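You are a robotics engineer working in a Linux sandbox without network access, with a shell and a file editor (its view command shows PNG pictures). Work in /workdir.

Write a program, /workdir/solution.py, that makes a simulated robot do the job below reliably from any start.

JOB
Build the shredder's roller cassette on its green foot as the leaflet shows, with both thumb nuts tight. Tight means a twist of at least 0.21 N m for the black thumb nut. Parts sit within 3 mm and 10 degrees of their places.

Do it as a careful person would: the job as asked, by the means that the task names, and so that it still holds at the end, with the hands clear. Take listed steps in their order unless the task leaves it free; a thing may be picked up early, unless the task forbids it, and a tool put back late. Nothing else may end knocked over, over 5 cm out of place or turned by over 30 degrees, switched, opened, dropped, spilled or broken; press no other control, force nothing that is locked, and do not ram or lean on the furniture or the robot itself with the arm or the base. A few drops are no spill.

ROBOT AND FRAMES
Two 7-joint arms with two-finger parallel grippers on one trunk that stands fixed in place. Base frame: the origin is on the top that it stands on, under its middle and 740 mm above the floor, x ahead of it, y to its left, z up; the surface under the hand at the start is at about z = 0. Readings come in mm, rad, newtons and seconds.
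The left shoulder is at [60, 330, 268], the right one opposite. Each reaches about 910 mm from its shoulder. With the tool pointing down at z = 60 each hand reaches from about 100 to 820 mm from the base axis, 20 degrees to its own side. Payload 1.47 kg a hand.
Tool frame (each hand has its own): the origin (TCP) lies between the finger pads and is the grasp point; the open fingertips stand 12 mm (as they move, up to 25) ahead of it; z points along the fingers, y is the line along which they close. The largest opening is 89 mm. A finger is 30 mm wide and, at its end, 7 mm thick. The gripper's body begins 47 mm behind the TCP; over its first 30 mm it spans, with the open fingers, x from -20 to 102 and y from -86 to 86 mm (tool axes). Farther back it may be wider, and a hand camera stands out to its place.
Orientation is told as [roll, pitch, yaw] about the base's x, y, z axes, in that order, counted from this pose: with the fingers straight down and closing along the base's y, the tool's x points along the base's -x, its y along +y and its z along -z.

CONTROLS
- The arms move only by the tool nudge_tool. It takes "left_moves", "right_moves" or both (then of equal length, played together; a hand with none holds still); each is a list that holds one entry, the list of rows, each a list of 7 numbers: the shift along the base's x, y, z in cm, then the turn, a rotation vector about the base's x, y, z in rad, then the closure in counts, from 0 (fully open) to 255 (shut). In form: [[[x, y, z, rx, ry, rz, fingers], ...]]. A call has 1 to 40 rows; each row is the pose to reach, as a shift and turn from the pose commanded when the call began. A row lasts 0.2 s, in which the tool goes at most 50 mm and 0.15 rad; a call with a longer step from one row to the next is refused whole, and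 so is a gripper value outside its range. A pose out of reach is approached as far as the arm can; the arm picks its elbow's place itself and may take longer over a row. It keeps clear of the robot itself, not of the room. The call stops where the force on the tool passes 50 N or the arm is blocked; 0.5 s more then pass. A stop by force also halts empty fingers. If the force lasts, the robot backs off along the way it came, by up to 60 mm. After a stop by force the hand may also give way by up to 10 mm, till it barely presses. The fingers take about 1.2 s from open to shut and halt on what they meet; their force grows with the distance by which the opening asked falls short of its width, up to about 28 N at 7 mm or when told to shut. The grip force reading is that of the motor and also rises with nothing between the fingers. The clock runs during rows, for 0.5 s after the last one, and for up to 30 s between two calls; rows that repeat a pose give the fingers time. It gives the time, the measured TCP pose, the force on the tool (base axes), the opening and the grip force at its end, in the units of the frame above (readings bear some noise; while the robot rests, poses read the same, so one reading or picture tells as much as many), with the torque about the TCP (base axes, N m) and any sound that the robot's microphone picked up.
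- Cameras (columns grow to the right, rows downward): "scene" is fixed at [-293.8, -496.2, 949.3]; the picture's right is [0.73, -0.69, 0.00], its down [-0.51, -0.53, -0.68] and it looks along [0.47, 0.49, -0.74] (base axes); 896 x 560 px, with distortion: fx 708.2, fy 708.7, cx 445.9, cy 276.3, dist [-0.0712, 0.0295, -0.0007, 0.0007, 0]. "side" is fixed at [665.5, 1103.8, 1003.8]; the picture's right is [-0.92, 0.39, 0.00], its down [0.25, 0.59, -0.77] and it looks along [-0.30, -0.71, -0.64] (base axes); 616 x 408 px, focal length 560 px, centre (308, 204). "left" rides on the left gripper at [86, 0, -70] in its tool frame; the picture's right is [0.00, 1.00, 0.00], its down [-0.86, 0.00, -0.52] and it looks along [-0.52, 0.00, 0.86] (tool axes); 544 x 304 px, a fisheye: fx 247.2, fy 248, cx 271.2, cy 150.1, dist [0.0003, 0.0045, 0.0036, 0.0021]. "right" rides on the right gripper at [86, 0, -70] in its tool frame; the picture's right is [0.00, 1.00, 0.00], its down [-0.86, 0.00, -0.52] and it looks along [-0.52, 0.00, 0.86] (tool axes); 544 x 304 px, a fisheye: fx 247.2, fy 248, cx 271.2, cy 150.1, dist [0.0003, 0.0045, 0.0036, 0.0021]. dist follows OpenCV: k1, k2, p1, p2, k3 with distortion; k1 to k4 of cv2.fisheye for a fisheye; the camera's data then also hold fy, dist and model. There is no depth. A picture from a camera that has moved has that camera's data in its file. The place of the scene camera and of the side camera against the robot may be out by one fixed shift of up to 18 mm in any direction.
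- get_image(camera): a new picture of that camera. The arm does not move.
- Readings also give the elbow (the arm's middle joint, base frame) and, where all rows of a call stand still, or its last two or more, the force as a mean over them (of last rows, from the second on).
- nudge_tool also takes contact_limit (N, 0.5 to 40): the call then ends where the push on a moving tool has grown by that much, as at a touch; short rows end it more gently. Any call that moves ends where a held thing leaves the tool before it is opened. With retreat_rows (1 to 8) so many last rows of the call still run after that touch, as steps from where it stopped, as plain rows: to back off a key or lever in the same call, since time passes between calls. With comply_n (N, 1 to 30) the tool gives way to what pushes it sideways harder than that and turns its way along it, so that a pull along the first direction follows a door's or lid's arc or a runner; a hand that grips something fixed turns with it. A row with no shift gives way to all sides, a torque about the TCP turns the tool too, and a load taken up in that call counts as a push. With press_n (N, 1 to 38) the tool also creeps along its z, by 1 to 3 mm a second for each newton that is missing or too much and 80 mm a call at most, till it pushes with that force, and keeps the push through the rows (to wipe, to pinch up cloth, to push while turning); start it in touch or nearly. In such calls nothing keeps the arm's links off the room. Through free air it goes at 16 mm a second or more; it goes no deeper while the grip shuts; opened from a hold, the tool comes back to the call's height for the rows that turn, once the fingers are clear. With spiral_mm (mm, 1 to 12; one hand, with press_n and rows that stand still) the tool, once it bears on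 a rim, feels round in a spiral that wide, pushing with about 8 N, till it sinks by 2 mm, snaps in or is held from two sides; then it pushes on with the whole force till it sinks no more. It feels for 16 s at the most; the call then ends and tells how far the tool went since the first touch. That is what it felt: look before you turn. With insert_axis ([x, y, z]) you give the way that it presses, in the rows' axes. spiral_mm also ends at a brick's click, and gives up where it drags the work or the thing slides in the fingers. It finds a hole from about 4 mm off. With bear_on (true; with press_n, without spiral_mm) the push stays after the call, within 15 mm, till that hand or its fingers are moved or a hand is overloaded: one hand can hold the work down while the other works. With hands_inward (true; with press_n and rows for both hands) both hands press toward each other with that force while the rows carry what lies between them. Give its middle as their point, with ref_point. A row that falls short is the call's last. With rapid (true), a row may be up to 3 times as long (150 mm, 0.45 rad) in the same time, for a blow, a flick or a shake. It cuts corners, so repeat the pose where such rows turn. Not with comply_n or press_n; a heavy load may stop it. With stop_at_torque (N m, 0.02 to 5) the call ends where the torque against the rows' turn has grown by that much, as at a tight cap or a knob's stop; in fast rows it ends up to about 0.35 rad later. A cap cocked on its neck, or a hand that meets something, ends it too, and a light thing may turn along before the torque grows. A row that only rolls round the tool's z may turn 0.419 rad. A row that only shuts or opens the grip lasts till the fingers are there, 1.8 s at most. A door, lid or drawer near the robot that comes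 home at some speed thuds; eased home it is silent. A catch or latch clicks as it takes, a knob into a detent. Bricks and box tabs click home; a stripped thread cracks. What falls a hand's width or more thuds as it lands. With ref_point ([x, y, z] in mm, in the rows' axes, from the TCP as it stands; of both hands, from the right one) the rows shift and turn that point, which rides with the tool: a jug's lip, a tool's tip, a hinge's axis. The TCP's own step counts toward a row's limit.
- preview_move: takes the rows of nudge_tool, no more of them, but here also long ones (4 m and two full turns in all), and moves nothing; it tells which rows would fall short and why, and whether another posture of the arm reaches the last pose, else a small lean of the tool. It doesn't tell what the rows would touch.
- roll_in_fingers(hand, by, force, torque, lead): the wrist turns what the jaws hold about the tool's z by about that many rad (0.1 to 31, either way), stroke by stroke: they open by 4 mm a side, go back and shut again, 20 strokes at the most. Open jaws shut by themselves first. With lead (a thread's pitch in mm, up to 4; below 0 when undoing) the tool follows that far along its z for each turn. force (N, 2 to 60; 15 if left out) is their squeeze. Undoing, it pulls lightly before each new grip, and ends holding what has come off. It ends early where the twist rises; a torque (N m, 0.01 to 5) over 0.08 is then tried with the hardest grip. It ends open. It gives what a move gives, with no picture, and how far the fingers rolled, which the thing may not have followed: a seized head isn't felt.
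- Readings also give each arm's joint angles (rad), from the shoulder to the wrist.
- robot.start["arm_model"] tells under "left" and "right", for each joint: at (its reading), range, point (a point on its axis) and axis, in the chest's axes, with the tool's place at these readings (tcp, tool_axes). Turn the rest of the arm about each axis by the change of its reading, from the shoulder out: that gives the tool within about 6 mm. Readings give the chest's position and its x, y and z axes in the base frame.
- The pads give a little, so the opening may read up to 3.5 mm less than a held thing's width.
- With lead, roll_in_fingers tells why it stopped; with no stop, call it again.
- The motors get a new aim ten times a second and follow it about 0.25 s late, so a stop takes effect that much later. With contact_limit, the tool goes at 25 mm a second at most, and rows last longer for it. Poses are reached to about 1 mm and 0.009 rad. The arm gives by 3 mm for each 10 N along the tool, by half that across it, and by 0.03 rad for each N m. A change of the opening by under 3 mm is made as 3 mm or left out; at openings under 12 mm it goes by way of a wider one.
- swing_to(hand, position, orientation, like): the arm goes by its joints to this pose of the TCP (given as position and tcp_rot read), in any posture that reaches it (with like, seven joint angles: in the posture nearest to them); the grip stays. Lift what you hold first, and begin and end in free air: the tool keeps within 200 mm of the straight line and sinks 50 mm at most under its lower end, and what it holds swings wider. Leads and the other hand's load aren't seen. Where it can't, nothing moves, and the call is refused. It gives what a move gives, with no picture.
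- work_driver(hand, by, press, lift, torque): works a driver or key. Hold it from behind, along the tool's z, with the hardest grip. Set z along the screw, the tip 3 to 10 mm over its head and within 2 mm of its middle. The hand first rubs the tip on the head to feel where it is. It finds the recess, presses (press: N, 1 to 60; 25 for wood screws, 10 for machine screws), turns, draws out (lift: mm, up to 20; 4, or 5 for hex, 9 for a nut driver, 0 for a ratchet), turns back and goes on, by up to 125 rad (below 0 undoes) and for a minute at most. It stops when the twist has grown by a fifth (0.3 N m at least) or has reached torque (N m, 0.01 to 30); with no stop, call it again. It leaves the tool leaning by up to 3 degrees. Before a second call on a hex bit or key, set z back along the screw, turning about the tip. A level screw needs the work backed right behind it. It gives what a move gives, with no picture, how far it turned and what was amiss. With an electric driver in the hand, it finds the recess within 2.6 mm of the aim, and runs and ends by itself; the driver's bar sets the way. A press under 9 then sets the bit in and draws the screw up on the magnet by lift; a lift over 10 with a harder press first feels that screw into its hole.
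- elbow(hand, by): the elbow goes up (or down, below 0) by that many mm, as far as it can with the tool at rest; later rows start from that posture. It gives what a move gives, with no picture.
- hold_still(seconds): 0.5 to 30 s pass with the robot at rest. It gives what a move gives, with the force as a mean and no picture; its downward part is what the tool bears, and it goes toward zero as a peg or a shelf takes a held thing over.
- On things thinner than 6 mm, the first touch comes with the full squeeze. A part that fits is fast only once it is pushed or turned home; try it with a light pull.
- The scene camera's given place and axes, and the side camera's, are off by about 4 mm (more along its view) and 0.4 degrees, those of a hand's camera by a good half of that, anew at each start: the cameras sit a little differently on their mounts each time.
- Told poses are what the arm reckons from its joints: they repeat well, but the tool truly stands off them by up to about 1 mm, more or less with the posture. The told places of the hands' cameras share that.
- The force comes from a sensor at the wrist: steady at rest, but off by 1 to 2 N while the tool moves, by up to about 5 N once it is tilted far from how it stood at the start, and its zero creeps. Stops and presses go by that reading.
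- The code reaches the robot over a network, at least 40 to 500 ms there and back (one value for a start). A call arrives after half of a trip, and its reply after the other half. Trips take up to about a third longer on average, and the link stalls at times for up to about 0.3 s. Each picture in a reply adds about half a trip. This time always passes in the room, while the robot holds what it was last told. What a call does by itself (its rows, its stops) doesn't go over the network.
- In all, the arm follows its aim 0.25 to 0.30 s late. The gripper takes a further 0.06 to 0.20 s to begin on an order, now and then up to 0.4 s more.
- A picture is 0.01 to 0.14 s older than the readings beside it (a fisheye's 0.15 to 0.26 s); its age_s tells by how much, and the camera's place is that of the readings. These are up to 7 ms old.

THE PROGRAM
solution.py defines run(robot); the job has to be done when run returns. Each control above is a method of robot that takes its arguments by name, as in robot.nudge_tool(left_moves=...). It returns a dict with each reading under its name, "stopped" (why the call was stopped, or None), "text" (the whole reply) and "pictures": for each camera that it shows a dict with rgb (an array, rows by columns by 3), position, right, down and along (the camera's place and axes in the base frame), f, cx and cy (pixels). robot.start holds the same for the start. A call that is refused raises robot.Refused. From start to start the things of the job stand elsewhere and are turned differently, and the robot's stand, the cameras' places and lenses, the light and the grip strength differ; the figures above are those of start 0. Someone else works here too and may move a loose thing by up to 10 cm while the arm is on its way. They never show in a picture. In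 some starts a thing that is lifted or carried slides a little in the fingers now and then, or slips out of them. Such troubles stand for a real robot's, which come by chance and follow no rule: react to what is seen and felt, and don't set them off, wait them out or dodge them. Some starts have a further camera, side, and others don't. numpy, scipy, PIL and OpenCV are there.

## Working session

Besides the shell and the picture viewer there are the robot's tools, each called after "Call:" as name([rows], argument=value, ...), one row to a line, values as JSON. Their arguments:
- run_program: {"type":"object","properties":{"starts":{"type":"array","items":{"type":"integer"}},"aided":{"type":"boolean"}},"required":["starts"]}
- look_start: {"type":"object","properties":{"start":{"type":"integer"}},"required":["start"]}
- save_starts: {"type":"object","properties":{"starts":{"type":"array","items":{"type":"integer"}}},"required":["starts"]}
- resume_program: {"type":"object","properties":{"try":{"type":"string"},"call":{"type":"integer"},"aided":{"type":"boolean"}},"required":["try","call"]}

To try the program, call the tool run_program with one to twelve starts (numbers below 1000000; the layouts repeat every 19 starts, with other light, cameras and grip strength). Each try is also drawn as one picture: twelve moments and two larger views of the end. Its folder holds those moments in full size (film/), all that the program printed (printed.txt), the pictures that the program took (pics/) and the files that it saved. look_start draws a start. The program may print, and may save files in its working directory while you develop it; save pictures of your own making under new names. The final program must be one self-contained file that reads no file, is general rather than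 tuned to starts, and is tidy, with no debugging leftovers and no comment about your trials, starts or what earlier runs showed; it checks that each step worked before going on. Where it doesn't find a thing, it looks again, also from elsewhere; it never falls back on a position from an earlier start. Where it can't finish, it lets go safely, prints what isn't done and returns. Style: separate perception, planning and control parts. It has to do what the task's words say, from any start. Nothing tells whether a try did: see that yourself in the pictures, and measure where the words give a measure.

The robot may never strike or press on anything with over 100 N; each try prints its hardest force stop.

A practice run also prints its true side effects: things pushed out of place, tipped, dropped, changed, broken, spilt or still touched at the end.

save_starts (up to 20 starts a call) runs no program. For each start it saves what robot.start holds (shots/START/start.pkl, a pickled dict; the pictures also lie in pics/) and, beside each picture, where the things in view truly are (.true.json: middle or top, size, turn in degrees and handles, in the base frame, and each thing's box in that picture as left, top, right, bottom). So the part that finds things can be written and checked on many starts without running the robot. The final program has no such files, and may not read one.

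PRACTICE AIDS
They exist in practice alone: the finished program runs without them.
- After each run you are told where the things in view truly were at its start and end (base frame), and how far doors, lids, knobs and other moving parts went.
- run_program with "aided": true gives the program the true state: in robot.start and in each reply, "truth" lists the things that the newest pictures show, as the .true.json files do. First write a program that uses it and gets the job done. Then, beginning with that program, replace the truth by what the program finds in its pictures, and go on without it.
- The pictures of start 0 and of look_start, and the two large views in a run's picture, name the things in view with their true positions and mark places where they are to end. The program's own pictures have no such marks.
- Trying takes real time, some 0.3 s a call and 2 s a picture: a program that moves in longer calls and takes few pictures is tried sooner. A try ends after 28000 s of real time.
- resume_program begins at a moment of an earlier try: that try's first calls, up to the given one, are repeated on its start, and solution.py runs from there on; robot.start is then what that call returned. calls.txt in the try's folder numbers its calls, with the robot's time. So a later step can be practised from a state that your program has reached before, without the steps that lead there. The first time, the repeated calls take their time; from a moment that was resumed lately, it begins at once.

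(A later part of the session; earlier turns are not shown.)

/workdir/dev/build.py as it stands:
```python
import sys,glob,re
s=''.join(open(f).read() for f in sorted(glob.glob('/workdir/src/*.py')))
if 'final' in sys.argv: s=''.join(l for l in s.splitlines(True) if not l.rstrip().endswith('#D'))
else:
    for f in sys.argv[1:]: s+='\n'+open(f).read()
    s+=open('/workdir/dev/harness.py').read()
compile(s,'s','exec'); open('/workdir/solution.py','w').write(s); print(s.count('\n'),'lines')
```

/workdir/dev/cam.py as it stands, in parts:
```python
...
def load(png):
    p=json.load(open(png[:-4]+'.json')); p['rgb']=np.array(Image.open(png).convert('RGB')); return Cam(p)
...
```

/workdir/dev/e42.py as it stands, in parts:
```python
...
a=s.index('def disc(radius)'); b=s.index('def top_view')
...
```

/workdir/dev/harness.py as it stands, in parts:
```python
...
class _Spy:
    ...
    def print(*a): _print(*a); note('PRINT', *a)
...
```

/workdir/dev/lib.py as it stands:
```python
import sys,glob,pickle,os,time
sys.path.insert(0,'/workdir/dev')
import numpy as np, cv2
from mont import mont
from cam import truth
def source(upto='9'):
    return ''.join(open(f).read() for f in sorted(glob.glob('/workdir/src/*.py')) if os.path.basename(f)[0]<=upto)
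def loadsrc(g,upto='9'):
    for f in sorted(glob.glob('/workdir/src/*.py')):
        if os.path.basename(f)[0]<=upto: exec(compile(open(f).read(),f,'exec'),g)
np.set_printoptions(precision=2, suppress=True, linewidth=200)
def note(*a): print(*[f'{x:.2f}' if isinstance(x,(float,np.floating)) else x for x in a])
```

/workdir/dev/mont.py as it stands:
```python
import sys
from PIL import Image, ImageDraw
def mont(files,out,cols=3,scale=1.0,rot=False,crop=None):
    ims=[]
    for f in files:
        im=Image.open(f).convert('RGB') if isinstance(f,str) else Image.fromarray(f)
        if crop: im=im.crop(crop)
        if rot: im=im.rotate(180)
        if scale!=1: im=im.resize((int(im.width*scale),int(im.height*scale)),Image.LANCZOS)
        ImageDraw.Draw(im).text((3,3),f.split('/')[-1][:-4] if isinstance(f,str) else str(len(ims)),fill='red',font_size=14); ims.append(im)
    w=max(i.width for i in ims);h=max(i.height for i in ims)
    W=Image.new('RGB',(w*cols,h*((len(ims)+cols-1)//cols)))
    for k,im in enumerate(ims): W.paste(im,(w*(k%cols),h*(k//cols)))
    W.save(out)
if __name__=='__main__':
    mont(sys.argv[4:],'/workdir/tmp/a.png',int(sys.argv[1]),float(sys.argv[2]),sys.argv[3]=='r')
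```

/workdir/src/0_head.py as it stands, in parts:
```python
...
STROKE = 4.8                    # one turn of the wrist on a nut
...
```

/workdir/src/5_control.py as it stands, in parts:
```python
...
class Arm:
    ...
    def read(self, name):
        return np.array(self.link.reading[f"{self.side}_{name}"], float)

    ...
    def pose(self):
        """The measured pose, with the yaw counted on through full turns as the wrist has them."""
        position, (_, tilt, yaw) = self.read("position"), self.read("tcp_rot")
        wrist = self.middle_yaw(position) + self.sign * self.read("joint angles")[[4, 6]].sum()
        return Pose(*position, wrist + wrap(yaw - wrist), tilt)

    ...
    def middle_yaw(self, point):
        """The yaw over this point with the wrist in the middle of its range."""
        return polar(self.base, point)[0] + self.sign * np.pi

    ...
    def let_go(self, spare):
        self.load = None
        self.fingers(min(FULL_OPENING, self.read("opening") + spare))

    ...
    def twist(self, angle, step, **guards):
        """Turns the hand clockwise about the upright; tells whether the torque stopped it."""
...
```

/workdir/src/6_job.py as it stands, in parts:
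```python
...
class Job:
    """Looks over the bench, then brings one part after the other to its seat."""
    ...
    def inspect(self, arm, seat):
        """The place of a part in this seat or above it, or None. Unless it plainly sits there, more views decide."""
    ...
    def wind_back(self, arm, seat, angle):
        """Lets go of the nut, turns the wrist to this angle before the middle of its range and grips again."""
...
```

```bash
cd /workdir && tail -75 runs/047_start50/log.txt; ls runs/047_start50; sed -n 470,505p runs/047_start50/calls.txt | cut -c1-220
```

```text
    pic 77 right call 413
    truth bronze bush [330.0, 72.0, 106.0] 60.00 0 tcp [331.2  71.4 174.7]
  on pins 1 0.97 1.00 [-0.25  0.3  -0.19] -0.09
STEP bush -22 97 794.40
    pic 78 right call 417
    truth bronze bush [422.0, 102.0, 9.0] 30.00 0 tcp [422.9 100.7  97.6]
  closer [422.69 100.83   0.     0.     0.     0.  ] [422.69 100.83  35.39  -3.14   0.  ] 39 3.15
  grip 23.7 25.6 [ 0.31  0.07  0.61 -0.   -0.  ]
  carry 27 68.00
    pic 79 right call 424
    truth bronze bush [331.0, 27.0, 142.0] 120.00 0 tcp [331.2  27.7 169.4]
  in hand [0.84 0.76 0.76 0.68 0.68] [ 0.23  0.75  0.23 -0.   -0.03]
  lowered 97.83 [-0.3  -0.2  -0.17  0.    0.  ]
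    pic 80 right call 431
    truth bronze bush [330.0, 28.0, 106.0] 120.00 0 tcp [331.9  26.6 175. ]
  on pins 1 0.97 1.00 [-0.35  0.28  0.44] -0.03
STEP thumb nut 75 106 825.50
  parked right True [ 277.5 -641.2]
    pic 81 left call 437
  closer [229.38 152.11   0.    -0.     0.     0.  ] [229.38 152.11  33.2    1.83   0.  ] 44 1.82
  grip 28.0 23.8 [-0.78  0.29  0.3  -0.    0.  ]
  carry 17 65.50
    pic 82 left call 443
  in hand [0.78 0.74 0.79 0.41 0.6 ] [ 0.78 -0.51 -0.21 -0.   -0.01]
    stop 447 stopped in row 8 (left hand): the force on the tool changed by as much as was asked; the commanded pose now lies on the row's line, as far along as the tool got
  at top 117.99
    stop 448 stopped in row 2 (left hand): it sank and bears again, or is held from two sides; the commanded pose is now the measured one
  spiral 113.39 [ 1.5 -0.5  1.3]
    pic 83 left call 449
  in hand [0.78 0.7  0.7  0.62 0.62] [-0.02  0.41  0.   -0.   -0.04]
  stroke False 146.80
  stroke False 145.00
  stroke False 144.00
  stroke False 142.30
  stroke False 140.40
  stroke False 138.40
  stroke False 136.70
  stroke False 134.80
    stop 486 stopped in row 16 (left hand): the torque grew by the amount asked; the commanded pose is now the measured one
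  stroke True 134.20
    stop 492 stopped in row 8 (left hand): the torque grew by the amount asked; the commanded pose is now the measured one
    sound 492 heard: thud
  twist 0.30 True 0.00 27.8
    pic 84 left call 495
  on pins 1 0.87 1.00 [-0.23  0.26  0.05] 0.05
PRINT A thumb nut is tightened to 0.30 N m.
STEP thumb nut -75 106 983.30
    pic 85 left call 499
  closer [516.84 214.82   0.     0.     0.     0.  ] [516.84 214.82  33.2    0.26   0.  ] 44 4.40
  grip 27.6 23.2 [ 0.16 -0.22  0.3  -0.    0.  ]
  carry 25 65.50
    pic 86 left call 505
  in hand [0.84 0.73 0.78 0.65 0.57] [ 0.29 -0.73  0.31 -0.   -0.04]
    stop 507 stopped in row 9 (left hand): the force on the tool changed by as much as was asked; the commanded pose now lies on the row's line, as far along as the tool got
  at top 114.31
    pic 87 left call 508
  in hand [0.79 0.76 0.79 0.68 0.68] [-0.48  0.17 -0.47 -0.    0.  ]
  stroke False 147.10
  stroke False 145.00
  stroke False 142.90
  stroke False 141.60
  stroke False 139.90
  stroke False 138.80
  stroke False 137.20
  stroke False 135.50
    stop 543 stopped in row 14 (left hand): the torque grew by the amount asked; the commanded pose is now the measured one
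  stroke True 135.60
    stop 547 stopped in row 5 (left hand): the torque grew by the amount asked; the commanded pose is now the measured one
  twist 0.30 True 0.00 28.2
    pic 88 left call 550
  on pins 1 0.90 1.00 [ 0.03  0.24 -0.5 ] 0.07
PRINT A thumb nut is tightened to 0.30 N m.
PRINT The cassette is built and both thumb nuts are tight.
  parked left True [277.2 641.1]
PRINT sim 1136 s, real 1032 s, cpu 45 s, 554 calls, 89 pics
calls.txt
film
film.png
log.txt
pics
printed.txt
shots.pkl
solution.py
470 917.0 s nudge_tool
471 918.2 s nudge_tool
472 922.0 s nudge_tool
473 923.5 s nudge_tool
474 930.7 s nudge_tool
475 931.9 s nudge_tool
476 935.7 s nudge_tool
477 937.1 s nudge_tool
478 945.1 s nudge_tool
479 946.1 s nudge_tool
480 950.0 s nudge_tool
481 951.4 s nudge_tool
482 958.6 s nudge_tool
483 959.8 s nudge_tool
484 963.6 s nudge_tool
485 964.8 s nudge_tool
486 968.8 s nudge_tool
487 970.0 s nudge_tool
488 972.0 s nudge_tool
489 973.0 s nudge_tool
490 974.0 s nudge_tool
491 975.4 s nudge_tool
492 977.9 s nudge_tool
493 979.1 s nudge_tool
494 983.3 s nudge_tool
495 983.4 s get_image
496 983.8 s preview_move
497 987.0 s nudge_tool
498 991.5 s nudge_tool
499 991.5 s get_image
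500 993.2 s nudge_tool
501 995.8 s nudge_tool
502 997.2 s nudge_tool
503 997.6 s preview_move
504 1003.4 s nudge_tool
505 1003.5 s get_image
```

```bash
cd /workdir/dev && python3 - <<'E'
from lib import *
d=pickle.load(open('/workdir/runs/047_start50/shots.pkl','rb'))
for c in d['calls']:
    if 955<=c['time']<=984:
        print(c['time'],np.array(c['left_position']),np.array(c['left_tcp_rot']),np.array(c['left_contact_force']),np.array(c['left_torque']),c['left_opening'],c['left_gripper_force'],(c['stopped'] or '')[:40])
import cv2
ims=[np.asarray(d['shots'][i]['pic']['rgb']) for i in (80,82,83,84,86,88)]
im=np.vstack([np.hstack(ims[:2]),np.hstack(ims[2:4]),np.hstack(ims[4:])])
cv2.imwrite('/workdir/tmp/a.png',cv2.resize(im,None,fx=1.4,fy=1.4)[...,::-1])
E
cat ../runs/047_start50/printed.txt | head; ls ../runs/047_start50/film
```

```text
958.6 [330.9 124.6 134.8] [0.01 0.   0.09] [0.  2.9 1.8] [0.09 0.01 0.03] 27.6 27.9 
959.8 [330.9 124.4 134.6] [0.   0.   0.09] [ 0.2 -0.8  1. ] [0.11 0.03 0.  ] 37.7 0.1 
963.6 [330.6 124.3 135. ] [-0.    0.01 -1.39] [ 0.3 -0.8  1.1] [0.1  0.05 0.01] 37.7 0.1 
964.8 [330.4 124.2 135. ] [-0.    0.01 -1.39] [-0.2 -1.1  1.2] [0.12 0.05 0.  ] 28.0 27.8 
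968.8 [330.2 124.7 134.2] [-0.   -0.    2.29] [ 0.6 -0.9  1.1] [ 0.16  0.12 -0.01] 28.0 27.8 stopped in row 16 (left hand): the torqu
970.0 [330.2 124.7 134.1] [-0.  -0.   2.3] [ 0.4 -0.8  1.1] [0.11 0.07 0.  ] 37.7 0.0 
972.0 [330.  125.8 134.1] [-0.   -0.   -2.79] [ 0.  -0.6  0.9] [0.08 0.01 0.01] 37.7 0.2 
973.0 [330.9 124.  135.3] [-0.   -0.   -2.79] [ 0.  -0.7  0.6] [0.11 0.01 0.  ] 37.7 0.0 
974.0 [330.8 125.  134.2] [ 0.    0.01 -2.79] [ 0.  -0.9  1. ] [0.12 0.   0.  ] 37.7 0.2 
975.4 [330.8 125.2 133.9] [ 0.    0.01 -2.79] [ 0.9 -1.4  1. ] [ 0.16 -0.06  0.08] 27.6 27.8 
977.9 [330.8 125.  133.8] [0.   0.   3.13] [ 0.  -0.3  1.1] [ 0.32  0.05 -0.04] 27.6 27.8 stopped in row 8 (left hand): the torque
979.1 [330.8 125.  133.8] [0.   0.   3.14] [ 0.  -0.9  0.9] [0.13 0.01 0.01] 37.7 0.0 
983.3 [331.  124.7 175.4] [0.   0.   1.56] [-0.1 -1.1  0.7] [ 0.16 -0.01 -0.01] 37.7 0.0 
A thumb nut is tightened to 0.30 N m.
A thumb nut is tightened to 0.30 N m.
The cassette is built and both thumb nuts are tight.
sim 1136 s, real 1032 s, cpu 45 s, 554 calls, 89 pics
00_0s.png
01_39s.png
02_78s.png
03_125s.png
04_182s.png
05_256s.png
06_401s.png
07_556s.png
08_727s.png
09_851s.png
10_996s.png
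11_1136s.png
```

View /workdir/tmp/a.png

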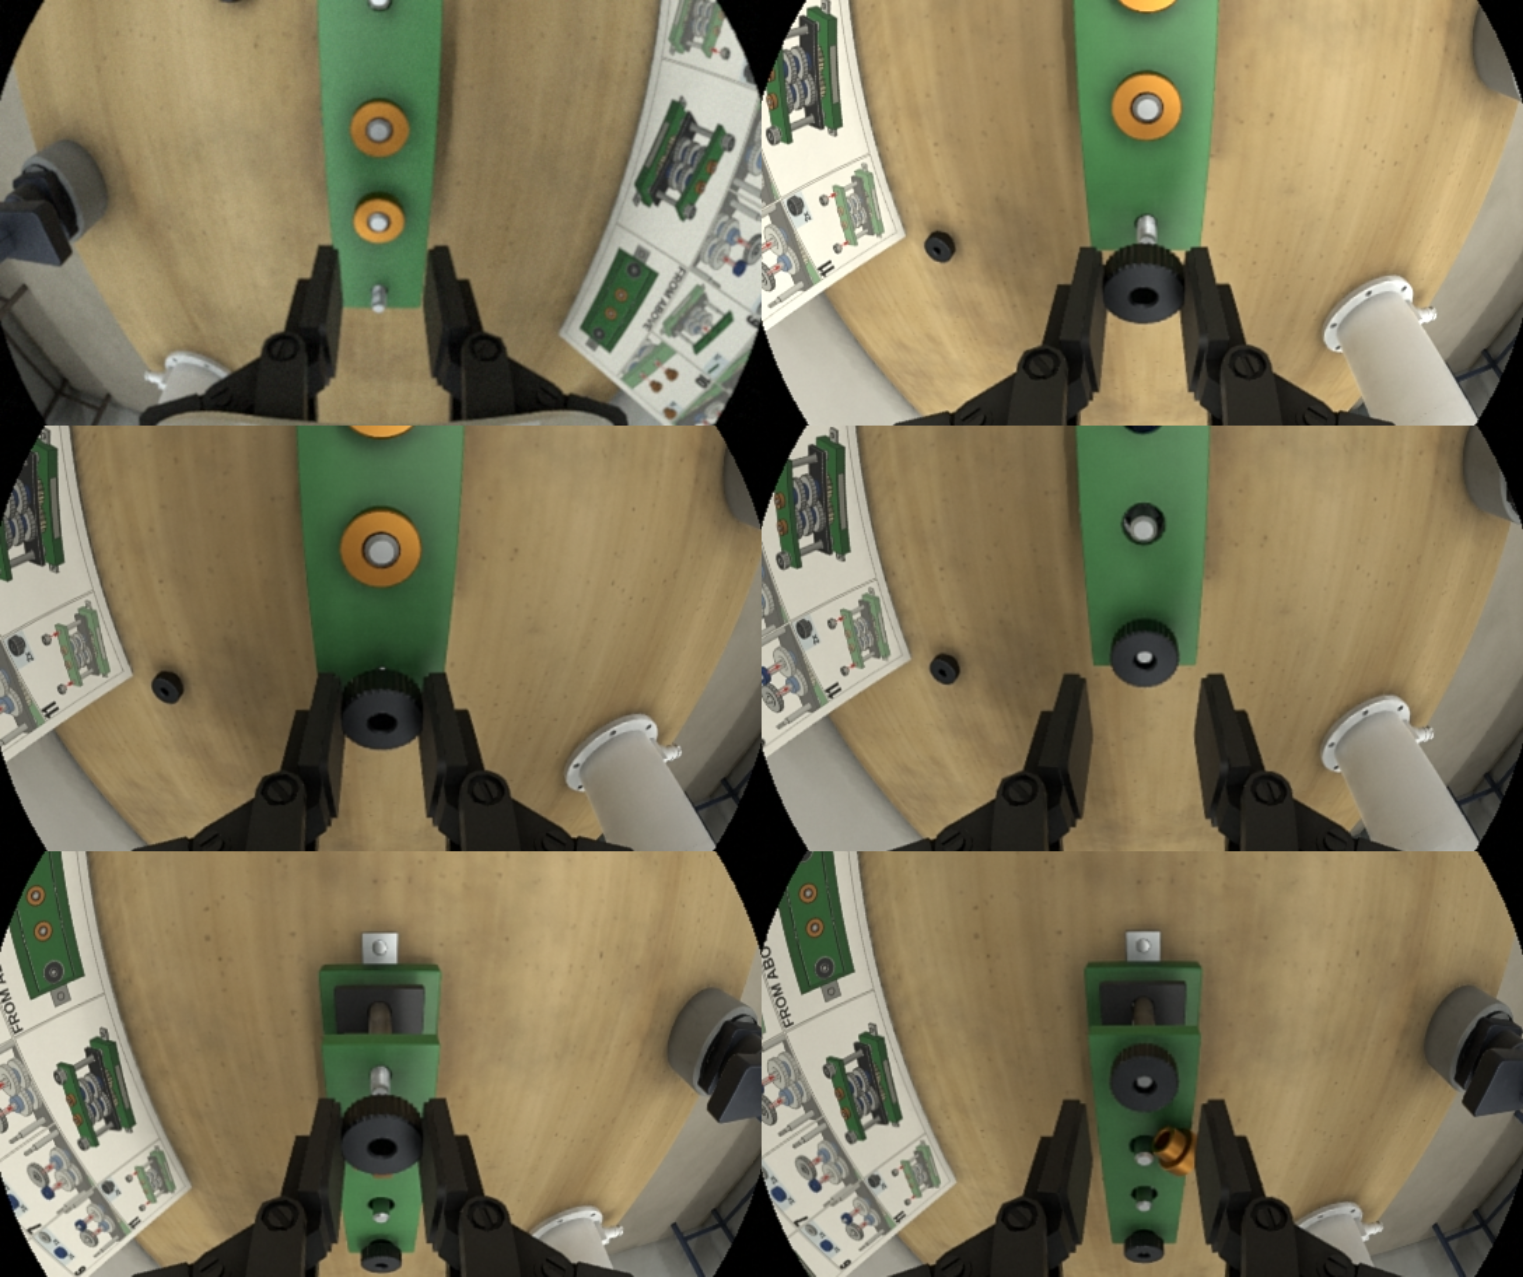

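```bash
cd /workdir/dev && python3 - <<'E'
from lib import *
import glob,re,os
for r in sorted(glob.glob('/workdir/runs/0[34]*')):
    if not os.path.exists(r+'/log.txt'): continue
    L=open(r+'/log.txt').read().split('\n')
    out=[]
    for i,l in enumerate(L):
        if l.startswith('  stroke True'):
            out.append('R'+re.search(r'row (\d+)',L[i-1]).group(1) if 'row' in L[i-1] else 'R?')
        if l.startswith('  twist'):
            p=L[i-1] if 'stop' in L[i-1] else L[i-2] if 'sound' in L[i-1] else ''
            m=re.search(r'row (\d+)',p); out.append(f"{l.split()[1]}:{m.group(1) if m else '-'}")
        if 'sound' in l and any('thumb nut' in x for x in L[:i] if x.startswith('STEP')): out.append(l.split('heard:')[-1])
    if out: print(os.path.basename(r),' '.join(out))
E
```

```text
031_start3  thud
033_start17  thud  thud
033_start6  thud
033_start8  thud
034_start10  thud R17 0.30:- 0.27:- 0.25:- 0.25:- 0.24:- 0.24:- 0.23:3 R14 0.30:- 0.27:- 0.25:- 0.25:- 0.24:- 0.24:3
034_start11 R5 0.30:- 0.27:- 0.25:11 R4 0.30:- 0.27:5
034_start13 R17 0.30:5 R14 0.30:33
034_start17 R17 0.30:- 0.27:12 R15 0.30:- 0.27:7
034_start18 R14 0.30:- 0.27:3 R14 0.30:- 0.27:- 0.25:- 0.25:- 0.24:2
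034_start5 R8 0.30:- 0.27:- 0.25:- 0.25:- 0.24:- 0.24:- 0.23:7 R14 0.30:- 0.27:4
034_start9 R8 0.30:- 0.27:2 R7 0.30:- 0.27:28
039_start19 R8 0.30:- 0.27:3 R7 0.30:4
039_start20 R15 0.30:- 0.27:4 R15 0.30:5
039_start21 R8 0.30:- 0.27:5  thud R14 0.30:- 0.27:- 0.25:- 0.25:- 0.24:- 0.24:2
039_start22 R15 0.30:- 0.27:- 0.25:3 R14 0.30:- 0.27:- 0.25:3
039_start23 R16 0.30:6 R14 0.30:5
039_start24 R9 0.30:38 R13 0.30:4
039_start25 R15 0.30:- 0.27:- 0.25:2 R14 0.30:27
039_start26 R22 0.30:14 R19 0.30:- 0.27:3
039_start27 R17 0.30:- 0.27:3 R13 0.30:- 0.27:- 0.25:- 0.25:- 0.24:2
039_start28 R8 0.30:- 0.27:3 R7 0.30:28
039_start29 R9 0.30:- 0.27:4 R14 0.30:5
039_start30 R5 0.30:- 0.27:- 0.25:10 R3 0.30:- 0.27:- 0.25:3
040_start31 R15 0.30:7 R14 0.30:- 0.27:- 0.25:- 0.25:3
040_start32 R16 0.30:- 0.27:- 0.25:36 R15 0.30:- 0.27:- 0.25:3
040_start33 R17 0.30:- 0.27:3 R15 0.30:7
040_start34 R17 0.30:- 0.27:9 R15 0.30:11
040_start35 R16 0.30:- 0.27:3 R15 0.30:12
040_start36 R16 0.30:- 0.27:- 0.25:- 0.25:30 R15 0.30:- 0.27:- 0.25:- 0.25:3
040_start37 R15 0.30:2 R13 0.30:3
040_start39 R15 0.30:3 R14 0.30:- 0.27:2
040_start40 R9 0.30:- 0.27:- 0.25:21 R14 0.30:- 0.27:- 0.25:- 0.25:6
047_start33 R16 0.30:8 R14 0.30:3
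047_start38 R9 0.30:- 0.27:3 R7 0.30:- 0.27:16
047_start41 R15 0.30:- 0.27:3 R14 0.30:- 0.27:5
047_start42 R15 0.30:6 R14 0.30:- 0.27:- 0.25:- 0.25:2
047_start43 R8 0.30:4 R14 0.30:3
047_start44 R17 0.30:3 R14 0.30:- 0.27:- 0.25:3
047_start46 R17 0.30:- 0.27:2 R14 0.30:- 0.27:- 0.25:3
047_start47 R8 0.30:- 0.27:13 R7 0.30:10
047_start48 R16 0.30:- 0.27:- 0.25:3 R15 0.30:27
047_start50 R16  thud 0.30:8 R14 0.30:5
```

```bash
cd /workdir && grep -E "STEP|in hand|PRINT|sound" runs/047_start50/log.txt | cut -c1-110 | head -60; grep -B12 -A12 "sound" runs/039_start21/log.txt | tail -40 | cut -c1-150; cat dev/x_nut.py | head -50
```

```text
STEP gear 22 18 101.70
  in hand [0.69 0.61 0.61 0.53 0.53] [-0.05 -0.7  -0.05 -0.03  0.13]
STEP gear -22 18 144.80
  in hand [0.69 0.61 0.59 0.53 0.53] [ 0.27 -0.47  0.26 -0.01  0.23]
STEP gear cover 0 31 235.40
  in hand [0.67 0.59 0.59 0.51 0.51] [ 0.26  0.59  0.14 -0.46 -0.06]
STEP ring 22 39 276.40
  in hand [0.72 0.64 0.61 0.49 0.56] [ 0.15 -0.61  0.15  0.6   0.11]
STEP spacer -22 39 318.50
  in hand [0.83 0.75 0.75 0.67 0.67] [ 0.12  0.03  0.12 -0.   -0.2 ]
STEP ring -22 50 349.40
  in hand [0.85 0.77 0.77 0.69 0.69] [ 0.23 -0.4   0.24  0.84  0.16]
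STEP spacer 22 50 385.90
  in hand [0.69 0.5  0.67 0.55 0.42] [ 0.51  0.88  0.49  0.   -0.02]
STEP ring 22 61 426.60
  in hand [0.71 0.63 0.63 0.55 0.55] [ 0.06 -0.38  0.05 -0.58  0.1 ]
STEP spacer -22 61 466.90
  in hand [0.67 0.59 0.59 0.54 0.51] [-0.05  0.84 -0.07  0.    0.02]
STEP ring -22 72 505.00
  in hand [0.8  0.79 0.68 0.55 0.71] [ 0.46 -0.52  0.44 -0.54  0.22]
STEP spacer 22 72 569.00
  in hand [0.77 0.54 0.65 0.57 0.46] [ 0.5   0.93  0.49  0.   -0.04]
STEP ring 22 83 607.80
  in hand [0.73 0.65 0.65 0.47 0.57] [ 0.44 -0.26  0.45 -2.58  0.02]
STEP spacer -22 83 675.80
  in hand [0.7  0.62 0.62 0.5  0.54] [ 0.02  0.25  0.02 -0.   -0.07]
STEP end plate 0 96 735.50
  in hand [0.85 0.77 0.77 0.69 0.69] [ 0.29  0.55  0.17  0.14 -0.28]
STEP bush 22 97 765.40
  in hand [0.83 0.79 0.72 0.71 0.71] [-0.32  0.79 -0.32 -0.   -0.04]
STEP bush -22 97 794.40
  in hand [0.84 0.76 0.76 0.68 0.68] [ 0.23  0.75  0.23 -0.   -0.03]
STEP thumb nut 75 106 825.50
  in hand [0.78 0.74 0.79 0.41 0.6 ] [ 0.78 -0.51 -0.21 -0.   -0.01]
  in hand [0.78 0.7  0.7  0.62 0.62] [-0.02  0.41  0.   -0.   -0.04]
    sound 492 heard: thud
PRINT A thumb nut is tightened to 0.30 N m.
STEP thumb nut -75 106 983.30
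  in hand [0.84 0.73 0.78 0.65 0.57] [ 0.29 -0.73  0.31 -0.   -0.04]
  in hand [0.79 0.76 0.79 0.68 0.68] [-0.48  0.17 -0.47 -0.    0.  ]
PRINT A thumb nut is tightened to 0.30 N m.
PRINT The cassette is built and both thumb nuts are tight.
PRINT sim 1136 s, real 1032 s, cpu 45 s, 554 calls, 89 pics
    stop 636 stopped in row 5 (right hand): the torque grew by the amount asked; the commanded pose is now the measured one
  twist 0.27 True -0.02 22.8
    pic 123 right call 639
  on pins 1 0.90 1.00 [-0.27 -0.28  0.56] -0.02
PRINT A thumb nut is tightened to 0.27 N m.
STEP thumb nut -75 106 1220.00
  parked right True [ 278.2 -641. ]
    pic 124 left call 644
  closer [269.67 257.42   0.     0.     0.     0.  ] [269.67 257.42  33.2    4.71   0.  ] 44 4.70
  grip 27.7 18.2 [ 0.33 -0.12 -0.3  -0.   -0.  ]
  carry 40 240.00
    stop 651 stopped in row 9 (left hand): the held thing left the tool; the commanded pose is now the measured one
    sound 651 heard: thud
PRINT Trying again, as the left hand did not get where it was sent (stopped in row 9 (left hand): the held thing left the tool; the commanded pose is 
STEP thumb nut -75 106 1245.30
    pic 125 left call 656
    pic 126 left call 659
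    pic 127 left call 662
    pic 128 left call 665
    pic 129 left call 668
    pic 130 left call 671
  stray thumb nut [285.74 266.64  15.38] 0.64/14/89 0.64/14/88 0.63/14/88 0.57/14/88 0.56/14/86
  level? [0.7  0.37 0.27]
  STRAY thumb nut [276.65 262.21  14.1    0.    -0.68   1.39]
  grip 27.7 18.0 [ 0.32  0.15  0.4   0.   -0.01]
_leaflet = leaflet
def leaflet(): s=_leaflet(); return [s[13], s[16]]
def _tighten(self, arm, seat):
    stud = seat_place(arm.foot, seat); R=self.link.robot
    def nut():
        out=R.get_image(camera=arm.side); return [(t['centre'],t['yaw']) for t in out['truth'] if 'nut' in t['name'] and apart(t['centre'],stud)<8]
    def regrip(dz=0,dx=0,tilt=0):
        arm.let_go(10)
        yaw=arm.middle_yaw(stud)+0.5
        goal=Pose(*stud[:2]+dx*heading(yaw), seat.z+4+dz+fingertip(NUT.width), yaw, tilt)
        arm.travel(line(arm.pose,goal)); arm.settle(goal)
        u=arm.read('torque')[2]; arm.fingers(0); return u
    def series(name,u,n=14,step=0.045,shift=None,ref=True):
        if shift is not None:
            self.link.call('nudge_tool',**arm.with_fingers([(*shift(arm.pose.yaw)/10,0,0,0)]*2))
        seen=[];F=[]
        for _ in range(n):
            d=[*(stud[:2]-arm.pose[:2]),0] if shift is None else [0,0,0]
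            self.link.call('nudge_tool',**arm.with_fingers([(0,0,0,0,0,-step)]),ref_point=[float(v) for v in d])
            f=arm.read('contact_force'); r=np.array([*(stud[:2]-arm.pose[:2]),0])/1000
            seen.append(arm.read('torque')[2]-u-np.cross(r,f)[2]); F.append(f)
        note('EXP',name,'max %.2f mean %.2f'%(max(seen),np.mean(seen[2:])),(np.array(seen)*100).round().astype(int),'F',np.mean(F,0).round(),arm.read('gripper_force'),arm.read('opening'))
    note('EXP start',nut())
    series('base',regrip())
    series('low-2',regrip(dz=-2))
    series('dx7',regrip(dx=7))
    series('dx11',regrip(dx=11))
    series('side2',regrip(),shift=lambda y:np.array([*3*heading(y+np.pi/2),0]))
    series('side5',regrip(),shift=lambda y:np.array([*6*heading(y+np.pi/2),0]))
    series('down',regrip(dz=2),shift=lambda y:np.array([0,0,-2.]))
    series('tilt',regrip(dz=4,tilt=.3))
    series('step.15',regrip(),n=10,step=.15)
    for step in (0.05,0.4):
        res=[]
        for lim in (.19,.22,.25,.28,.31,.35):
            u=regrip(); res.append((lim,arm.twist(1.6,step,stop_at_torque=lim)))
            if not res[-1][1]: break
        note('EXP dyn',step,res,nut())
    regrip(); arm.let_go(8)
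    try:
        out=R.roll_in_fingers(hand=arm.side,by=1.5,force=60,torque=0.4,lead=1.25); self.link.reading=out
        note('EXP roll',out['text'][:700].replace('\n',' | '),nut())
    except Exception as e: note('EXP roll',e)
    arm.opening=40
    series('base',regrip())
    series('undo',regrip(),n=14,step=-0.03)
    arm.let_go(10)
def _t(self,arm,seat):
    try: _tighten(self,arm,seat)
    except Mishap as e: note('EXP failed',e)
```

```bash
cd /workdir && cp -r src src_v5 && cat > dev/x_pop.py <<'E'
_leaflet = leaflet
def leaflet(): s=_leaflet(); return s[13:17]
_tight = Job.tighten
def _t(self, arm, seat):
    bushes=_leaflet()[14:16]
    for cycle in range(30):
        u=self.wind_back(arm, seat, 1)
        pre=arm.read('torque')[2]
        r=arm.twist(1.9, 0.05, stop_at_torque=max(0.05, float(0.30 + u - pre)))
        thud='thud' in self.link.reading['text']
        self.wind_back(arm, seat, -1)
        arm.twist(-1.6, 0.2)
        thud|='thud' in self.link.reading['text']
        self.wind_back(arm, seat, STROKE/2)
        home=arm.twist(STROKE, 0.2, press_n=3, stop_at_torque=0.1)
        thud|='thud' in self.link.reading['text']
        note('EXP', cycle, r, pre, home, arm.pose.z, arm.pose.yaw-arm.middle_yaw(arm.pose), thud)
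        if thud: break
    arm.let_go(10)
    note('EXP bushes', [self.inspect(arm,b) is not None for b in bushes])
Job.tighten=_t
E
python3 dev/build.py dev/x_pop.py
```

```text
1886 lines
```

Call:
run_program(starts=[50,23,37,43,31,12], aided=true)

```text
start 50: the program ran to its end; ended at 975 s after 534 calls; force stops 0; side effects: none; picture: runs/048_start50/film.png
truly, at the start (base frame, mm): cream gear middle [498.0, 121.0, 6.0], turned -84.0 degrees; cream gear middle [251.0, 391.0, 6.0], turned 151.0 degrees; black gear cover middle [137.0, -132.0, 4.0], turned -103.0 degrees; ribbed steel ring middle [404.0, 423.0, 6.0], turned -82.0 degrees; blue spacer middle [227.0, -1.0, 6.0], turned 167.0 degrees; ribbed steel ring middle [94.0, 228.0, 6.0], turned 54.0 degrees; blue spacer middle [261.0, -257.0, 6.0], turned -159.0 degrees; ribbed steel ring middle [556.0, 410.0, 6.0], turned -81.0 degrees; blue spacer middle [368.0, -384.0, 6.0], turned -158.0 degrees; ribbed steel ring middle [234.0, 247.0, 6.0], turned 104.0 degrees; blue spacer middle [288.0, -314.0, 6.0], turned 138.0 degrees; ribbed steel ring middle [417.0, 270.0, 6.0], turned 125.0 degrees; blue spacer middle [401.0, -216.0, 6.0], turned 63.0 degrees; green end plate middle [457.0, -83.0, 5.0], turned 61.0 degrees; bronze bush middle [422.0, 102.0, 9.0], turned 30.0 degrees; bronze bush middle [302.0, -111.0, 9.0], turned 90.0 degrees
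truly, at the end (base frame, mm): cream gear middle [498.0, 121.0, 6.0], turned -84.0 degrees; cream gear middle [251.0, 391.0, 6.0], turned 151.0 degrees; black gear cover middle [137.0, -132.0, 4.0], turned -103.0 degrees; ribbed steel ring middle [404.0, 423.0, 6.0], turned -82.0 degrees; blue spacer middle [227.0, -1.0, 6.0], turned 167.0 degrees; ribbed steel ring middle [94.0, 228.0, 6.0], turned 54.0 degrees; blue spacer middle [261.0, -257.0, 6.0], turned -159.0 degrees; ribbed steel ring middle [556.0, 410.0, 6.0], turned -81.0 degrees; blue spacer middle [368.0, -384.0, 6.0], turned -158.0 degrees; ribbed steel ring middle [234.0, 247.0, 6.0], turned 104.0 degrees; blue spacer middle [288.0, -314.0, 6.0], turned 138.0 degrees; ribbed steel ring middle [417.0, 270.0, 6.0], turned 125.0 degrees; blue spacer middle [401.0, -216.0, 6.0], turned 63.0 degrees; green end plate middle [330.0, 50.0, 101.0], turned 90.0 degrees; bronze bush middle [234.0, -30.0, 12.0], turned 50.0 degrees; bronze bush middle [329.0, 74.0, 121.0], turned 151.0 degrees
The cassette is built and both thumb nuts are tight.
sim 975 s, real 943 s, cpu 22 s, 534 calls, 46 pics

start 23: the program ran to its end; ended at 1449 s after 589 calls; force stops 0; side effects: none; picture: runs/048_start23/film.png
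truly, at the start (base frame, mm): cream gear middle [239.0, 254.0, 6.0], turned 128.0 degrees; cream gear middle [146.0, 211.0, 6.0], turned -18.0 degrees; black gear cover middle [193.0, -205.0, 4.0], turned -40.0 degrees; ribbed steel ring middle [167.0, 348.0, 6.0], turned -150.0 degrees; blue spacer middle [213.0, -400.0, 6.0], turned 78.0 degrees; ribbed steel ring middle [363.0, 214.0, 6.0], turned 33.0 degrees; blue spacer middle [477.0, 78.0, 6.0], turned 20.0 degrees; ribbed steel ring middle [224.0, 442.0, 6.0], turned -21.0 degrees; blue spacer middle [461.0, -121.0, 6.0], turned 178.0 degrees; ribbed steel ring middle [490.0, 375.0, 6.0], turned -95.0 degrees; blue spacer middle [213.0, -55.0, 6.0], turned 1.0 degrees; ribbed steel ring middle [481.0, 235.0, 6.0], turned -19.0 degrees; blue spacer middle [450.0, -255.0, 6.0], turned 43.0 degrees; green end plate middle [613.0, -162.0, 5.0], turned 127.0 degrees; bronze bush middle [423.0, 46.0, 9.0], turned -90.0 degrees; bronze bush middle [237.0, 69.0, 9.0], turned 101.0 degrees
truly, at the end (base frame, mm): cream gear middle [239.0, 254.0, 6.0], turned 128.0 degrees; cream gear middle [146.0, 211.0, 6.0], turned -18.0 degrees; black gear cover middle [193.0, -205.0, 4.0], turned -40.0 degrees; ribbed steel ring middle [167.0, 348.0, 6.0], turned -150.0 degrees; blue spacer middle [213.0, -400.0, 6.0], turned 78.0 degrees; ribbed steel ring middle [363.0, 214.0, 6.0], turned 33.0 degrees; blue spacer middle [477.0, 78.0, 6.0], turned 20.0 degrees; ribbed steel ring middle [224.0, 442.0, 6.0], turned -21.0 degrees; blue spacer middle [461.0, -121.0, 6.0], turned 178.0 degrees; ribbed steel ring middle [490.0, 375.0, 6.0], turned -95.0 degrees; blue spacer middle [213.0, -55.0, 6.0], turned 1.0 degrees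; ribbed steel ring middle [481.0, 235.0, 6.0], turned -19.0 degrees; blue spacer middle [450.0, -255.0, 6.0], turned 43.0 degrees; green end plate middle [330.0, 50.0, 101.0], turned -90.0 degrees; bronze bush middle [330.0, 28.0, 106.0], turned -45.0 degrees; bronze bush middle [330.0, 72.0, 106.0], turned 42.0 degrees
The cassette is built and both thumb nuts are tight.
sim 1448 s, real 1459 s, cpu 22 s, 589 calls, 38 pics

start 37: the program ran to its end; ended at 1391 s after 678 calls; force stops 0; side effects: none; picture: runs/048_start37/film.png
truly, at the start (base frame, mm): cream gear middle [435.0, 305.0, 6.0], turned 82.0 degrees; cream gear middle [201.0, 81.0, 6.0], turned 2.0 degrees; black gear cover middle [283.0, -321.0, 4.0], turned -95.0 degrees; ribbed steel ring middle [170.0, 392.0, 6.0], turned 114.0 degrees; blue spacer middle [518.0, 25.0, 6.0], turned -73.0 degrees; ribbed steel ring middle [348.0, 267.0, 6.0], turned 150.0 degrees; blue spacer middle [270.0, -186.0, 6.0], turned 139.0 degrees; ribbed steel ring middle [417.0, 68.0, 6.0], turned -91.0 degrees; blue spacer middle [247.0, -122.0, 6.0], turned 154.0 degrees; ribbed steel ring middle [552.0, 405.0, 6.0], turned -66.0 degrees; blue spacer middle [175.0, -159.0, 6.0], turned 5.0 degrees; ribbed steel ring middle [252.0, 233.0, 6.0], turned -114.0 degrees; blue spacer middle [409.0, -376.0, 6.0], turned -74.0 degrees; green end plate middle [437.0, -204.0, 5.0], turned 106.0 degrees; bronze bush middle [320.0, 426.0, 9.0], turned 170.0 degrees; bronze bush middle [517.0, -57.0, 9.0], turned -18.0 degrees
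truly, at the end (base frame, mm): cream gear middle [435.0, 305.0, 6.0], turned 82.0 degrees; cream gear middle [201.0, 81.0, 6.0], turned 2.0 degrees; black gear cover middle [283.0, -321.0, 4.0], turned -95.0 degrees; ribbed steel ring middle [170.0, 392.0, 6.0], turned 114.0 degrees; blue spacer middle [518.0, 25.0, 6.0], turned -73.0 degrees; ribbed steel ring middle [348.0, 267.0, 6.0], turned 150.0 degrees; blue spacer middle [270.0, -186.0, 6.0], turned 139.0 degrees; ribbed steel ring middle [417.0, 68.0, 6.0], turned -91.0 degrees; blue spacer middle [247.0, -122.0, 6.0], turned 154.0 degrees; ribbed steel ring middle [552.0, 405.0, 6.0], turned -66.0 degrees; blue spacer middle [175.0, -159.0, 6.0], turned 5.0 degrees; ribbed steel ring middle [252.0, 233.0, 6.0], turned -114.0 degrees; blue spacer middle [409.0, -376.0, 6.0], turned -74.0 degrees; green end plate middle [330.0, 50.0, 101.0], turned 90.0 degrees; bronze bush middle [330.0, 28.0, 106.0], turned -26.0 degrees; bronze bush middle [330.0, 72.0, 106.0], turned -45.0 degrees
Trying again, as the bush is no longer where it was.
The cassette is built and both thumb nuts are tight.
sim 1391 s, real 1530 s, cpu 33 s, 678 calls, 56 pics

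start 43: the program ran to its end; ended at 1221 s after 636 calls; force stops 0; side effects: none; picture: runs/048_start43/film.png
truly, at the start (base frame, mm): cream gear middle [434.0, 398.0, 6.0], turned 133.0 degrees; cream gear middle [244.0, 457.0, 6.0], turned -157.0 degrees; black gear cover middle [171.0, -42.0, 4.0], turned 6.0 degrees; ribbed steel ring middle [556.0, 412.0, 6.0], turned 172.0 degrees; blue spacer middle [479.0, -68.0, 6.0], turned 16.0 degrees; ribbed steel ring middle [392.0, -110.0, 6.0], turned -102.0 degrees; blue spacer middle [116.0, -256.0, 6.0], turned 13.0 degrees; ribbed steel ring middle [253.0, 326.0, 6.0], turned 60.0 degrees; blue spacer middle [507.0, 6.0, 6.0], turned -171.0 degrees; ribbed steel ring middle [153.0, 152.0, 6.0], turned 119.0 degrees; blue spacer middle [434.0, -221.0, 6.0], turned 122.0 degrees; ribbed steel ring middle [366.0, 235.0, 6.0], turned 134.0 degrees; blue spacer middle [378.0, -357.0, 6.0], turned -155.0 degrees; green end plate middle [551.0, -286.0, 5.0], turned 107.0 degrees; bronze bush middle [224.0, 35.0, 9.0], turned -76.0 degrees; bronze bush middle [411.0, 77.0, 9.0], turned 169.0 degrees
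truly, at the end (base frame, mm): cream gear middle [434.0, 398.0, 6.0], turned 133.0 degrees; cream gear middle [244.0, 457.0, 6.0], turned -157.0 degrees; black gear cover middle [171.0, -42.0, 4.0], turned 6.0 degrees; ribbed steel ring middle [556.0, 412.0, 6.0], turned 172.0 degrees; blue spacer middle [479.0, -68.0, 6.0], turned 16.0 degrees; ribbed steel ring middle [392.0, -110.0, 6.0], turned -102.0 degrees; blue spacer middle [116.0, -256.0, 6.0], turned 13.0 degrees; ribbed steel ring middle [253.0, 326.0, 6.0], turned 60.0 degrees; blue spacer middle [507.0, 6.0, 6.0], turned -171.0 degrees; ribbed steel ring middle [153.0, 152.0, 6.0], turned 119.0 degrees; blue spacer middle [434.0, -221.0, 6.0], turned 122.0 degrees; ribbed steel ring middle [366.0, 235.0, 6.0], turned 134.0 degrees; blue spacer middle [378.0, -357.0, 6.0], turned -155.0 degrees; green end plate middle [330.0, 50.0, 101.0], turned 90.0 degrees; bronze bush middle [330.0, 72.0, 106.0], turned -77.0 degrees; bronze bush middle [330.0, 28.0, 106.0], turned -102.0 degrees
The cassette is built and both thumb nuts are tight.
sim 1221 s, real 1221 s, cpu 23 s, 636 calls, 38 pics

start 31: the program ran to its end; ended at 1206 s after 602 calls; force stops 0; side effects: none; picture: runs/048_start31/film.png
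truly, at the start (base frame, mm): cream gear middle [498.0, 121.0, 6.0], turned -84.0 degrees; cream gear middle [251.0, 391.0, 6.0], turned 151.0 degrees; black gear cover middle [137.0, -132.0, 4.0], turned -103.0 degrees; ribbed steel ring middle [404.0, 423.0, 6.0], turned -82.0 degrees; blue spacer middle [227.0, -2.0, 6.0], turned 167.0 degrees; ribbed steel ring middle [94.0, 228.0, 6.0], turned 54.0 degrees; blue spacer middle [261.0, -257.0, 6.0], turned -159.0 degrees; ribbed steel ring middle [557.0, 409.0, 6.0], turned -81.0 degrees; blue spacer middle [367.0, -385.0, 6.0], turned -158.0 degrees; ribbed steel ring middle [234.0, 247.0, 6.0], turned 104.0 degrees; blue spacer middle [288.0, -315.0, 6.0], turned 138.0 degrees; ribbed steel ring middle [417.0, 270.0, 6.0], turned 125.0 degrees; blue spacer middle [401.0, -216.0, 6.0], turned 63.0 degrees; green end plate middle [457.0, -83.0, 5.0], turned 61.0 degrees; bronze bush middle [422.0, 101.0, 9.0], turned 30.0 degrees; bronze bush middle [302.0, -111.0, 9.0], turned 90.0 degrees
truly, at the end (base frame, mm): cream gear middle [498.0, 121.0, 6.0], turned -84.0 degrees; cream gear middle [251.0, 391.0, 6.0], turned 151.0 degrees; black gear cover middle [137.0, -132.0, 4.0], turned -103.0 degrees; ribbed steel ring middle [404.0, 423.0, 6.0], turned -82.0 degrees; blue spacer middle [227.0, -2.0, 6.0], turned 167.0 degrees; ribbed steel ring middle [94.0, 228.0, 6.0], turned 54.0 degrees; blue spacer middle [261.0, -257.0, 6.0], turned -159.0 degrees; ribbed steel ring middle [557.0, 409.0, 6.0], turned -81.0 degrees; blue spacer middle [367.0, -385.0, 6.0], turned -158.0 degrees; ribbed steel ring middle [234.0, 247.0, 6.0], turned 104.0 degrees; blue spacer middle [288.0, -315.0, 6.0], turned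 138.0 degrees; ribbed steel ring middle [417.0, 270.0, 6.0], turned 125.0 degrees; blue spacer middle [401.0, -216.0, 6.0], turned 63.0 degrees; green end plate middle [330.0, 50.0, 101.0], turned 90.0 degrees; bronze bush middle [330.0, 28.0, 106.0], turned 90.0 degrees; bronze bush middle [330.0, 72.0, 106.0], turned 61.0 degrees
The cassette is built and both thumb nuts are tight.
sim 1206 s, real 1242 s, cpu 23 s, 602 calls, 38 pics

start 12: the program ran to its end; ended at 1359 s after 616 calls; force stops 0; side effects: none; picture: runs/048_start12/film.png
truly, at the start (base frame, mm): cream gear middle [498.0, 121.0, 6.0], turned -84.0 degrees; cream gear middle [251.0, 391.0, 6.0], turned 151.0 degrees; black gear cover middle [137.0, -132.0, 4.0], turned -103.0 degrees; ribbed steel ring middle [404.0, 423.0, 6.0], turned -82.0 degrees; blue spacer middle [227.0, -1.0, 6.0], turned 167.0 degrees; ribbed steel ring middle [94.0, 228.0, 6.0], turned 54.0 degrees; blue spacer middle [261.0, -257.0, 6.0], turned -159.0 degrees; ribbed steel ring middle [556.0, 410.0, 6.0], turned -81.0 degrees; blue spacer middle [368.0, -384.0, 6.0], turned -158.0 degrees; ribbed steel ring middle [234.0, 247.0, 6.0], turned 104.0 degrees; blue spacer middle [288.0, -314.0, 6.0], turned 138.0 degrees; ribbed steel ring middle [417.0, 270.0, 6.0], turned 125.0 degrees; blue spacer middle [401.0, -216.0, 6.0], turned 63.0 degrees; green end plate middle [457.0, -83.0, 5.0], turned 61.0 degrees; bronze bush middle [422.0, 102.0, 9.0], turned 30.0 degrees; bronze bush middle [302.0, -111.0, 9.0], turned 90.0 degrees
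truly, at the end (base frame, mm): cream gear middle [498.0, 121.0, 6.0], turned -84.0 degrees; cream gear middle [251.0, 391.0, 6.0], turned 151.0 degrees; black gear cover middle [137.0, -132.0, 4.0], turned -103.0 degrees; ribbed steel ring middle [404.0, 423.0, 6.0], turned -82.0 degrees; blue spacer middle [227.0, -1.0, 6.0], turned 167.0 degrees; ribbed steel ring middle [94.0, 228.0, 6.0], turned 54.0 degrees; blue spacer middle [261.0, -257.0, 6.0], turned -159.0 degrees; ribbed steel ring middle [556.0, 410.0, 6.0], turned -81.0 degrees; blue spacer middle [368.0, -384.0, 6.0], turned -158.0 degrees; ribbed steel ring middle [234.0, 247.0, 6.0], turned 104.0 degrees; blue spacer middle [288.0, -314.0, 6.0], turned 138.0 degrees; ribbed steel ring middle [417.0, 270.0, 6.0], turned 125.0 degrees; blue spacer middle [401.0, -216.0, 6.0], turned 63.0 degrees; green end plate middle [330.0, 50.0, 101.0], turned 90.0 degrees; bronze bush middle [330.0, 28.0, 106.0], turned 90.0 degrees; bronze bush middle [330.0, 72.0, 106.0], turned 70.0 degrees
Trying again, as the fingers missed the bush.
The cassette is built and both thumb nuts are tight.
sim 1359 s, real 1454 s, cpu 25 s, 616 calls, 45 pics
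```

```bash
cd /workdir && for s in 50 23 37 43 31 12; do echo == $s; grep -cE "EXP" runs/048_start$s/log.txt; grep -E "sound" runs/048_start$s/log.txt; done; grep -E "EXP|sound|stop" runs/048_start50/log.txt | tail -14 | cut -c1-130; grep EXP runs/048_start43/log.txt | head -12
```

```text
== 50
23
    sound 492 heard: thud
== 23
31
== 37
31
== 43
31
== 31
31
== 12
31
    stop 446 stopped in row 9 (left hand): the torque grew by the amount asked; the commanded pose is now the measured one
EXP 17 True -0.03 True 135.10 0.93 False
    stop 452 stopped in row 6 (left hand): the torque grew by the amount asked; the commanded pose is now the measured one
    stop 461 stopped in row 10 (left hand): the torque grew by the amount asked; the commanded pose is now the measured one
EXP 18 True 0.11 True 133.80 0.87 False
    stop 474 stopped in row 9 (left hand): the torque grew by the amount asked; the commanded pose is now the measured one
EXP 19 False 0.04 True 134.10 0.96 False
    stop 478 stopped in row 6 (left hand): the torque grew by the amount asked; the commanded pose is now the measured one
    stop 487 stopped in row 9 (left hand): the torque grew by the amount asked; the commanded pose is now the measured one
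EXP 20 True 0.03 True 133.70 0.92 False
    sound 492 heard: thud
    stop 501 stopped in row 9 (left hand): the torque grew by the amount asked; the commanded pose is now the measured one
EXP 21 False -0.11 True 134.40 0.95 True
EXP bushes [False, False]
EXP 0 True 0.06 True 133.80 0.90 False
EXP 1 True 0.10 True 134.10 0.85 False
EXP 2 True 0.04 True 134.70 1.16 False
EXP 3 True 0.07 True 133.40 0.88 False
EXP 4 True 0.02 True 134.10 0.86 False
EXP 5 False -0.10 True 134.60 0.92 False
EXP 6 True 0.04 True 134.00 0.96 False
EXP 7 True 0.01 True 134.10 1.14 False
EXP 8 False 0.01 True 133.70 1.23 False
EXP 9 True 0.08 True 135.50 0.84 False
EXP 10 True -0.04 True 134.40 0.96 False
EXP 11 True 0.06 True 133.80 1.17 False
```

```bash
cd /workdir; grep -vE "truth|pic " runs/047_start49/log.txt | cut -c1-200 | head -30; cd dev && python3 - <<'E'
from lib import *
import cv2
d=pickle.load(open('/workdir/runs/047_start49/shots.pkl','rb'))
print(len(d['shots']),[ (i,s['side'],np.round(s['reading'][s['side']+'_position']).tolist()) for i,s in enumerate(d['shots']) if s['reading'][s['side']+'_position'][2]<200])
idx=[i for i,s in enumerate(d['shots']) if s['reading'][s['side']+'_position'][2]<200]
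idx=idx[:2]+idx[4:8]
ims=[np.asarray(d['shots'][i]['pic']['rgb']) for i in idx]
im=np.vstack([np.hstack(ims[:2]),np.hstack(ims[2:4]),np.hstack(ims[4:])])
cv2.imwrite('/workdir/tmp/a.png',cv2.resize(im,None,fx=1.3,fy=1.3)[...,::-1])
E
```

```text
  parked right True [ 277.5 -641. ]
gauge left [ 331.64 -243.96] 0.18 [ 4.81  2.22  2.76 -0.25  2.29  1.56] 0.40
PRINT Looking again, as the foot could not be measured.
gauge left [ 329.18 -242.36] -0.26 [-1.44 -1.78 -6.47  1.07 -0.96 -0.65] 0.37
PRINT Looking again, as the foot could not be measured.
gauge left [ 332.66 -242.14] 0.49 [ 5.77 -2.33  1.18  1.61  3.08  2.08] 0.42
PRINT Looking again, as the foot could not be measured.
Traceback (most recent call last):
  File "solution.py", line 1813, in run
    job.build()
    ~~~~~~~~~^^
  File "solution.py", line 1794, in build
    self.get_to_know(arm)
    ~~~~~~~~~~~~~~~~^^^^^
  File "solution.py", line 1479, in get_to_know
    raise Mishap("the foot was not found")
<run_path>.Mishap: the foot was not found

PRINT Not done, as the foot was not found. Still to be fitted: gear, gear, gear cover, ring, spacer, ring, spacer, ring, spacer, ring, spacer, ring, spacer, end plate, bush, bush, thumb nut, thumb nut
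  parked left True [308.  479.4]
PRINT sim 140 s, real 130 s, cpu 13 s, 81 calls, 29 pics
29 [(6, 'left', [334.0, -244.0, 174.0]), (7, 'left', [335.0, -244.0, 175.0]), (8, 'left', [334.0, -244.0, 175.0]), (9, 'left', [334.0, -243.0, 175.0]), (17, 'left', [330.0, -243.0, 174.0]), (18, 'left', [329.0, -243.0, 176.0]), (19, 'left', [330.0, -242.0, 174.0]), (20, 'left', [329.0, -243.0, 175.0]), (25, 'left', [335.0, -242.0, 175.0]), (26, 'left', [334.0, -242.0, 175.0]), (27, 'left', [335.0, -242.0, 176.0]), (28, 'left', [335.0, -242.0, 175.0])]
```

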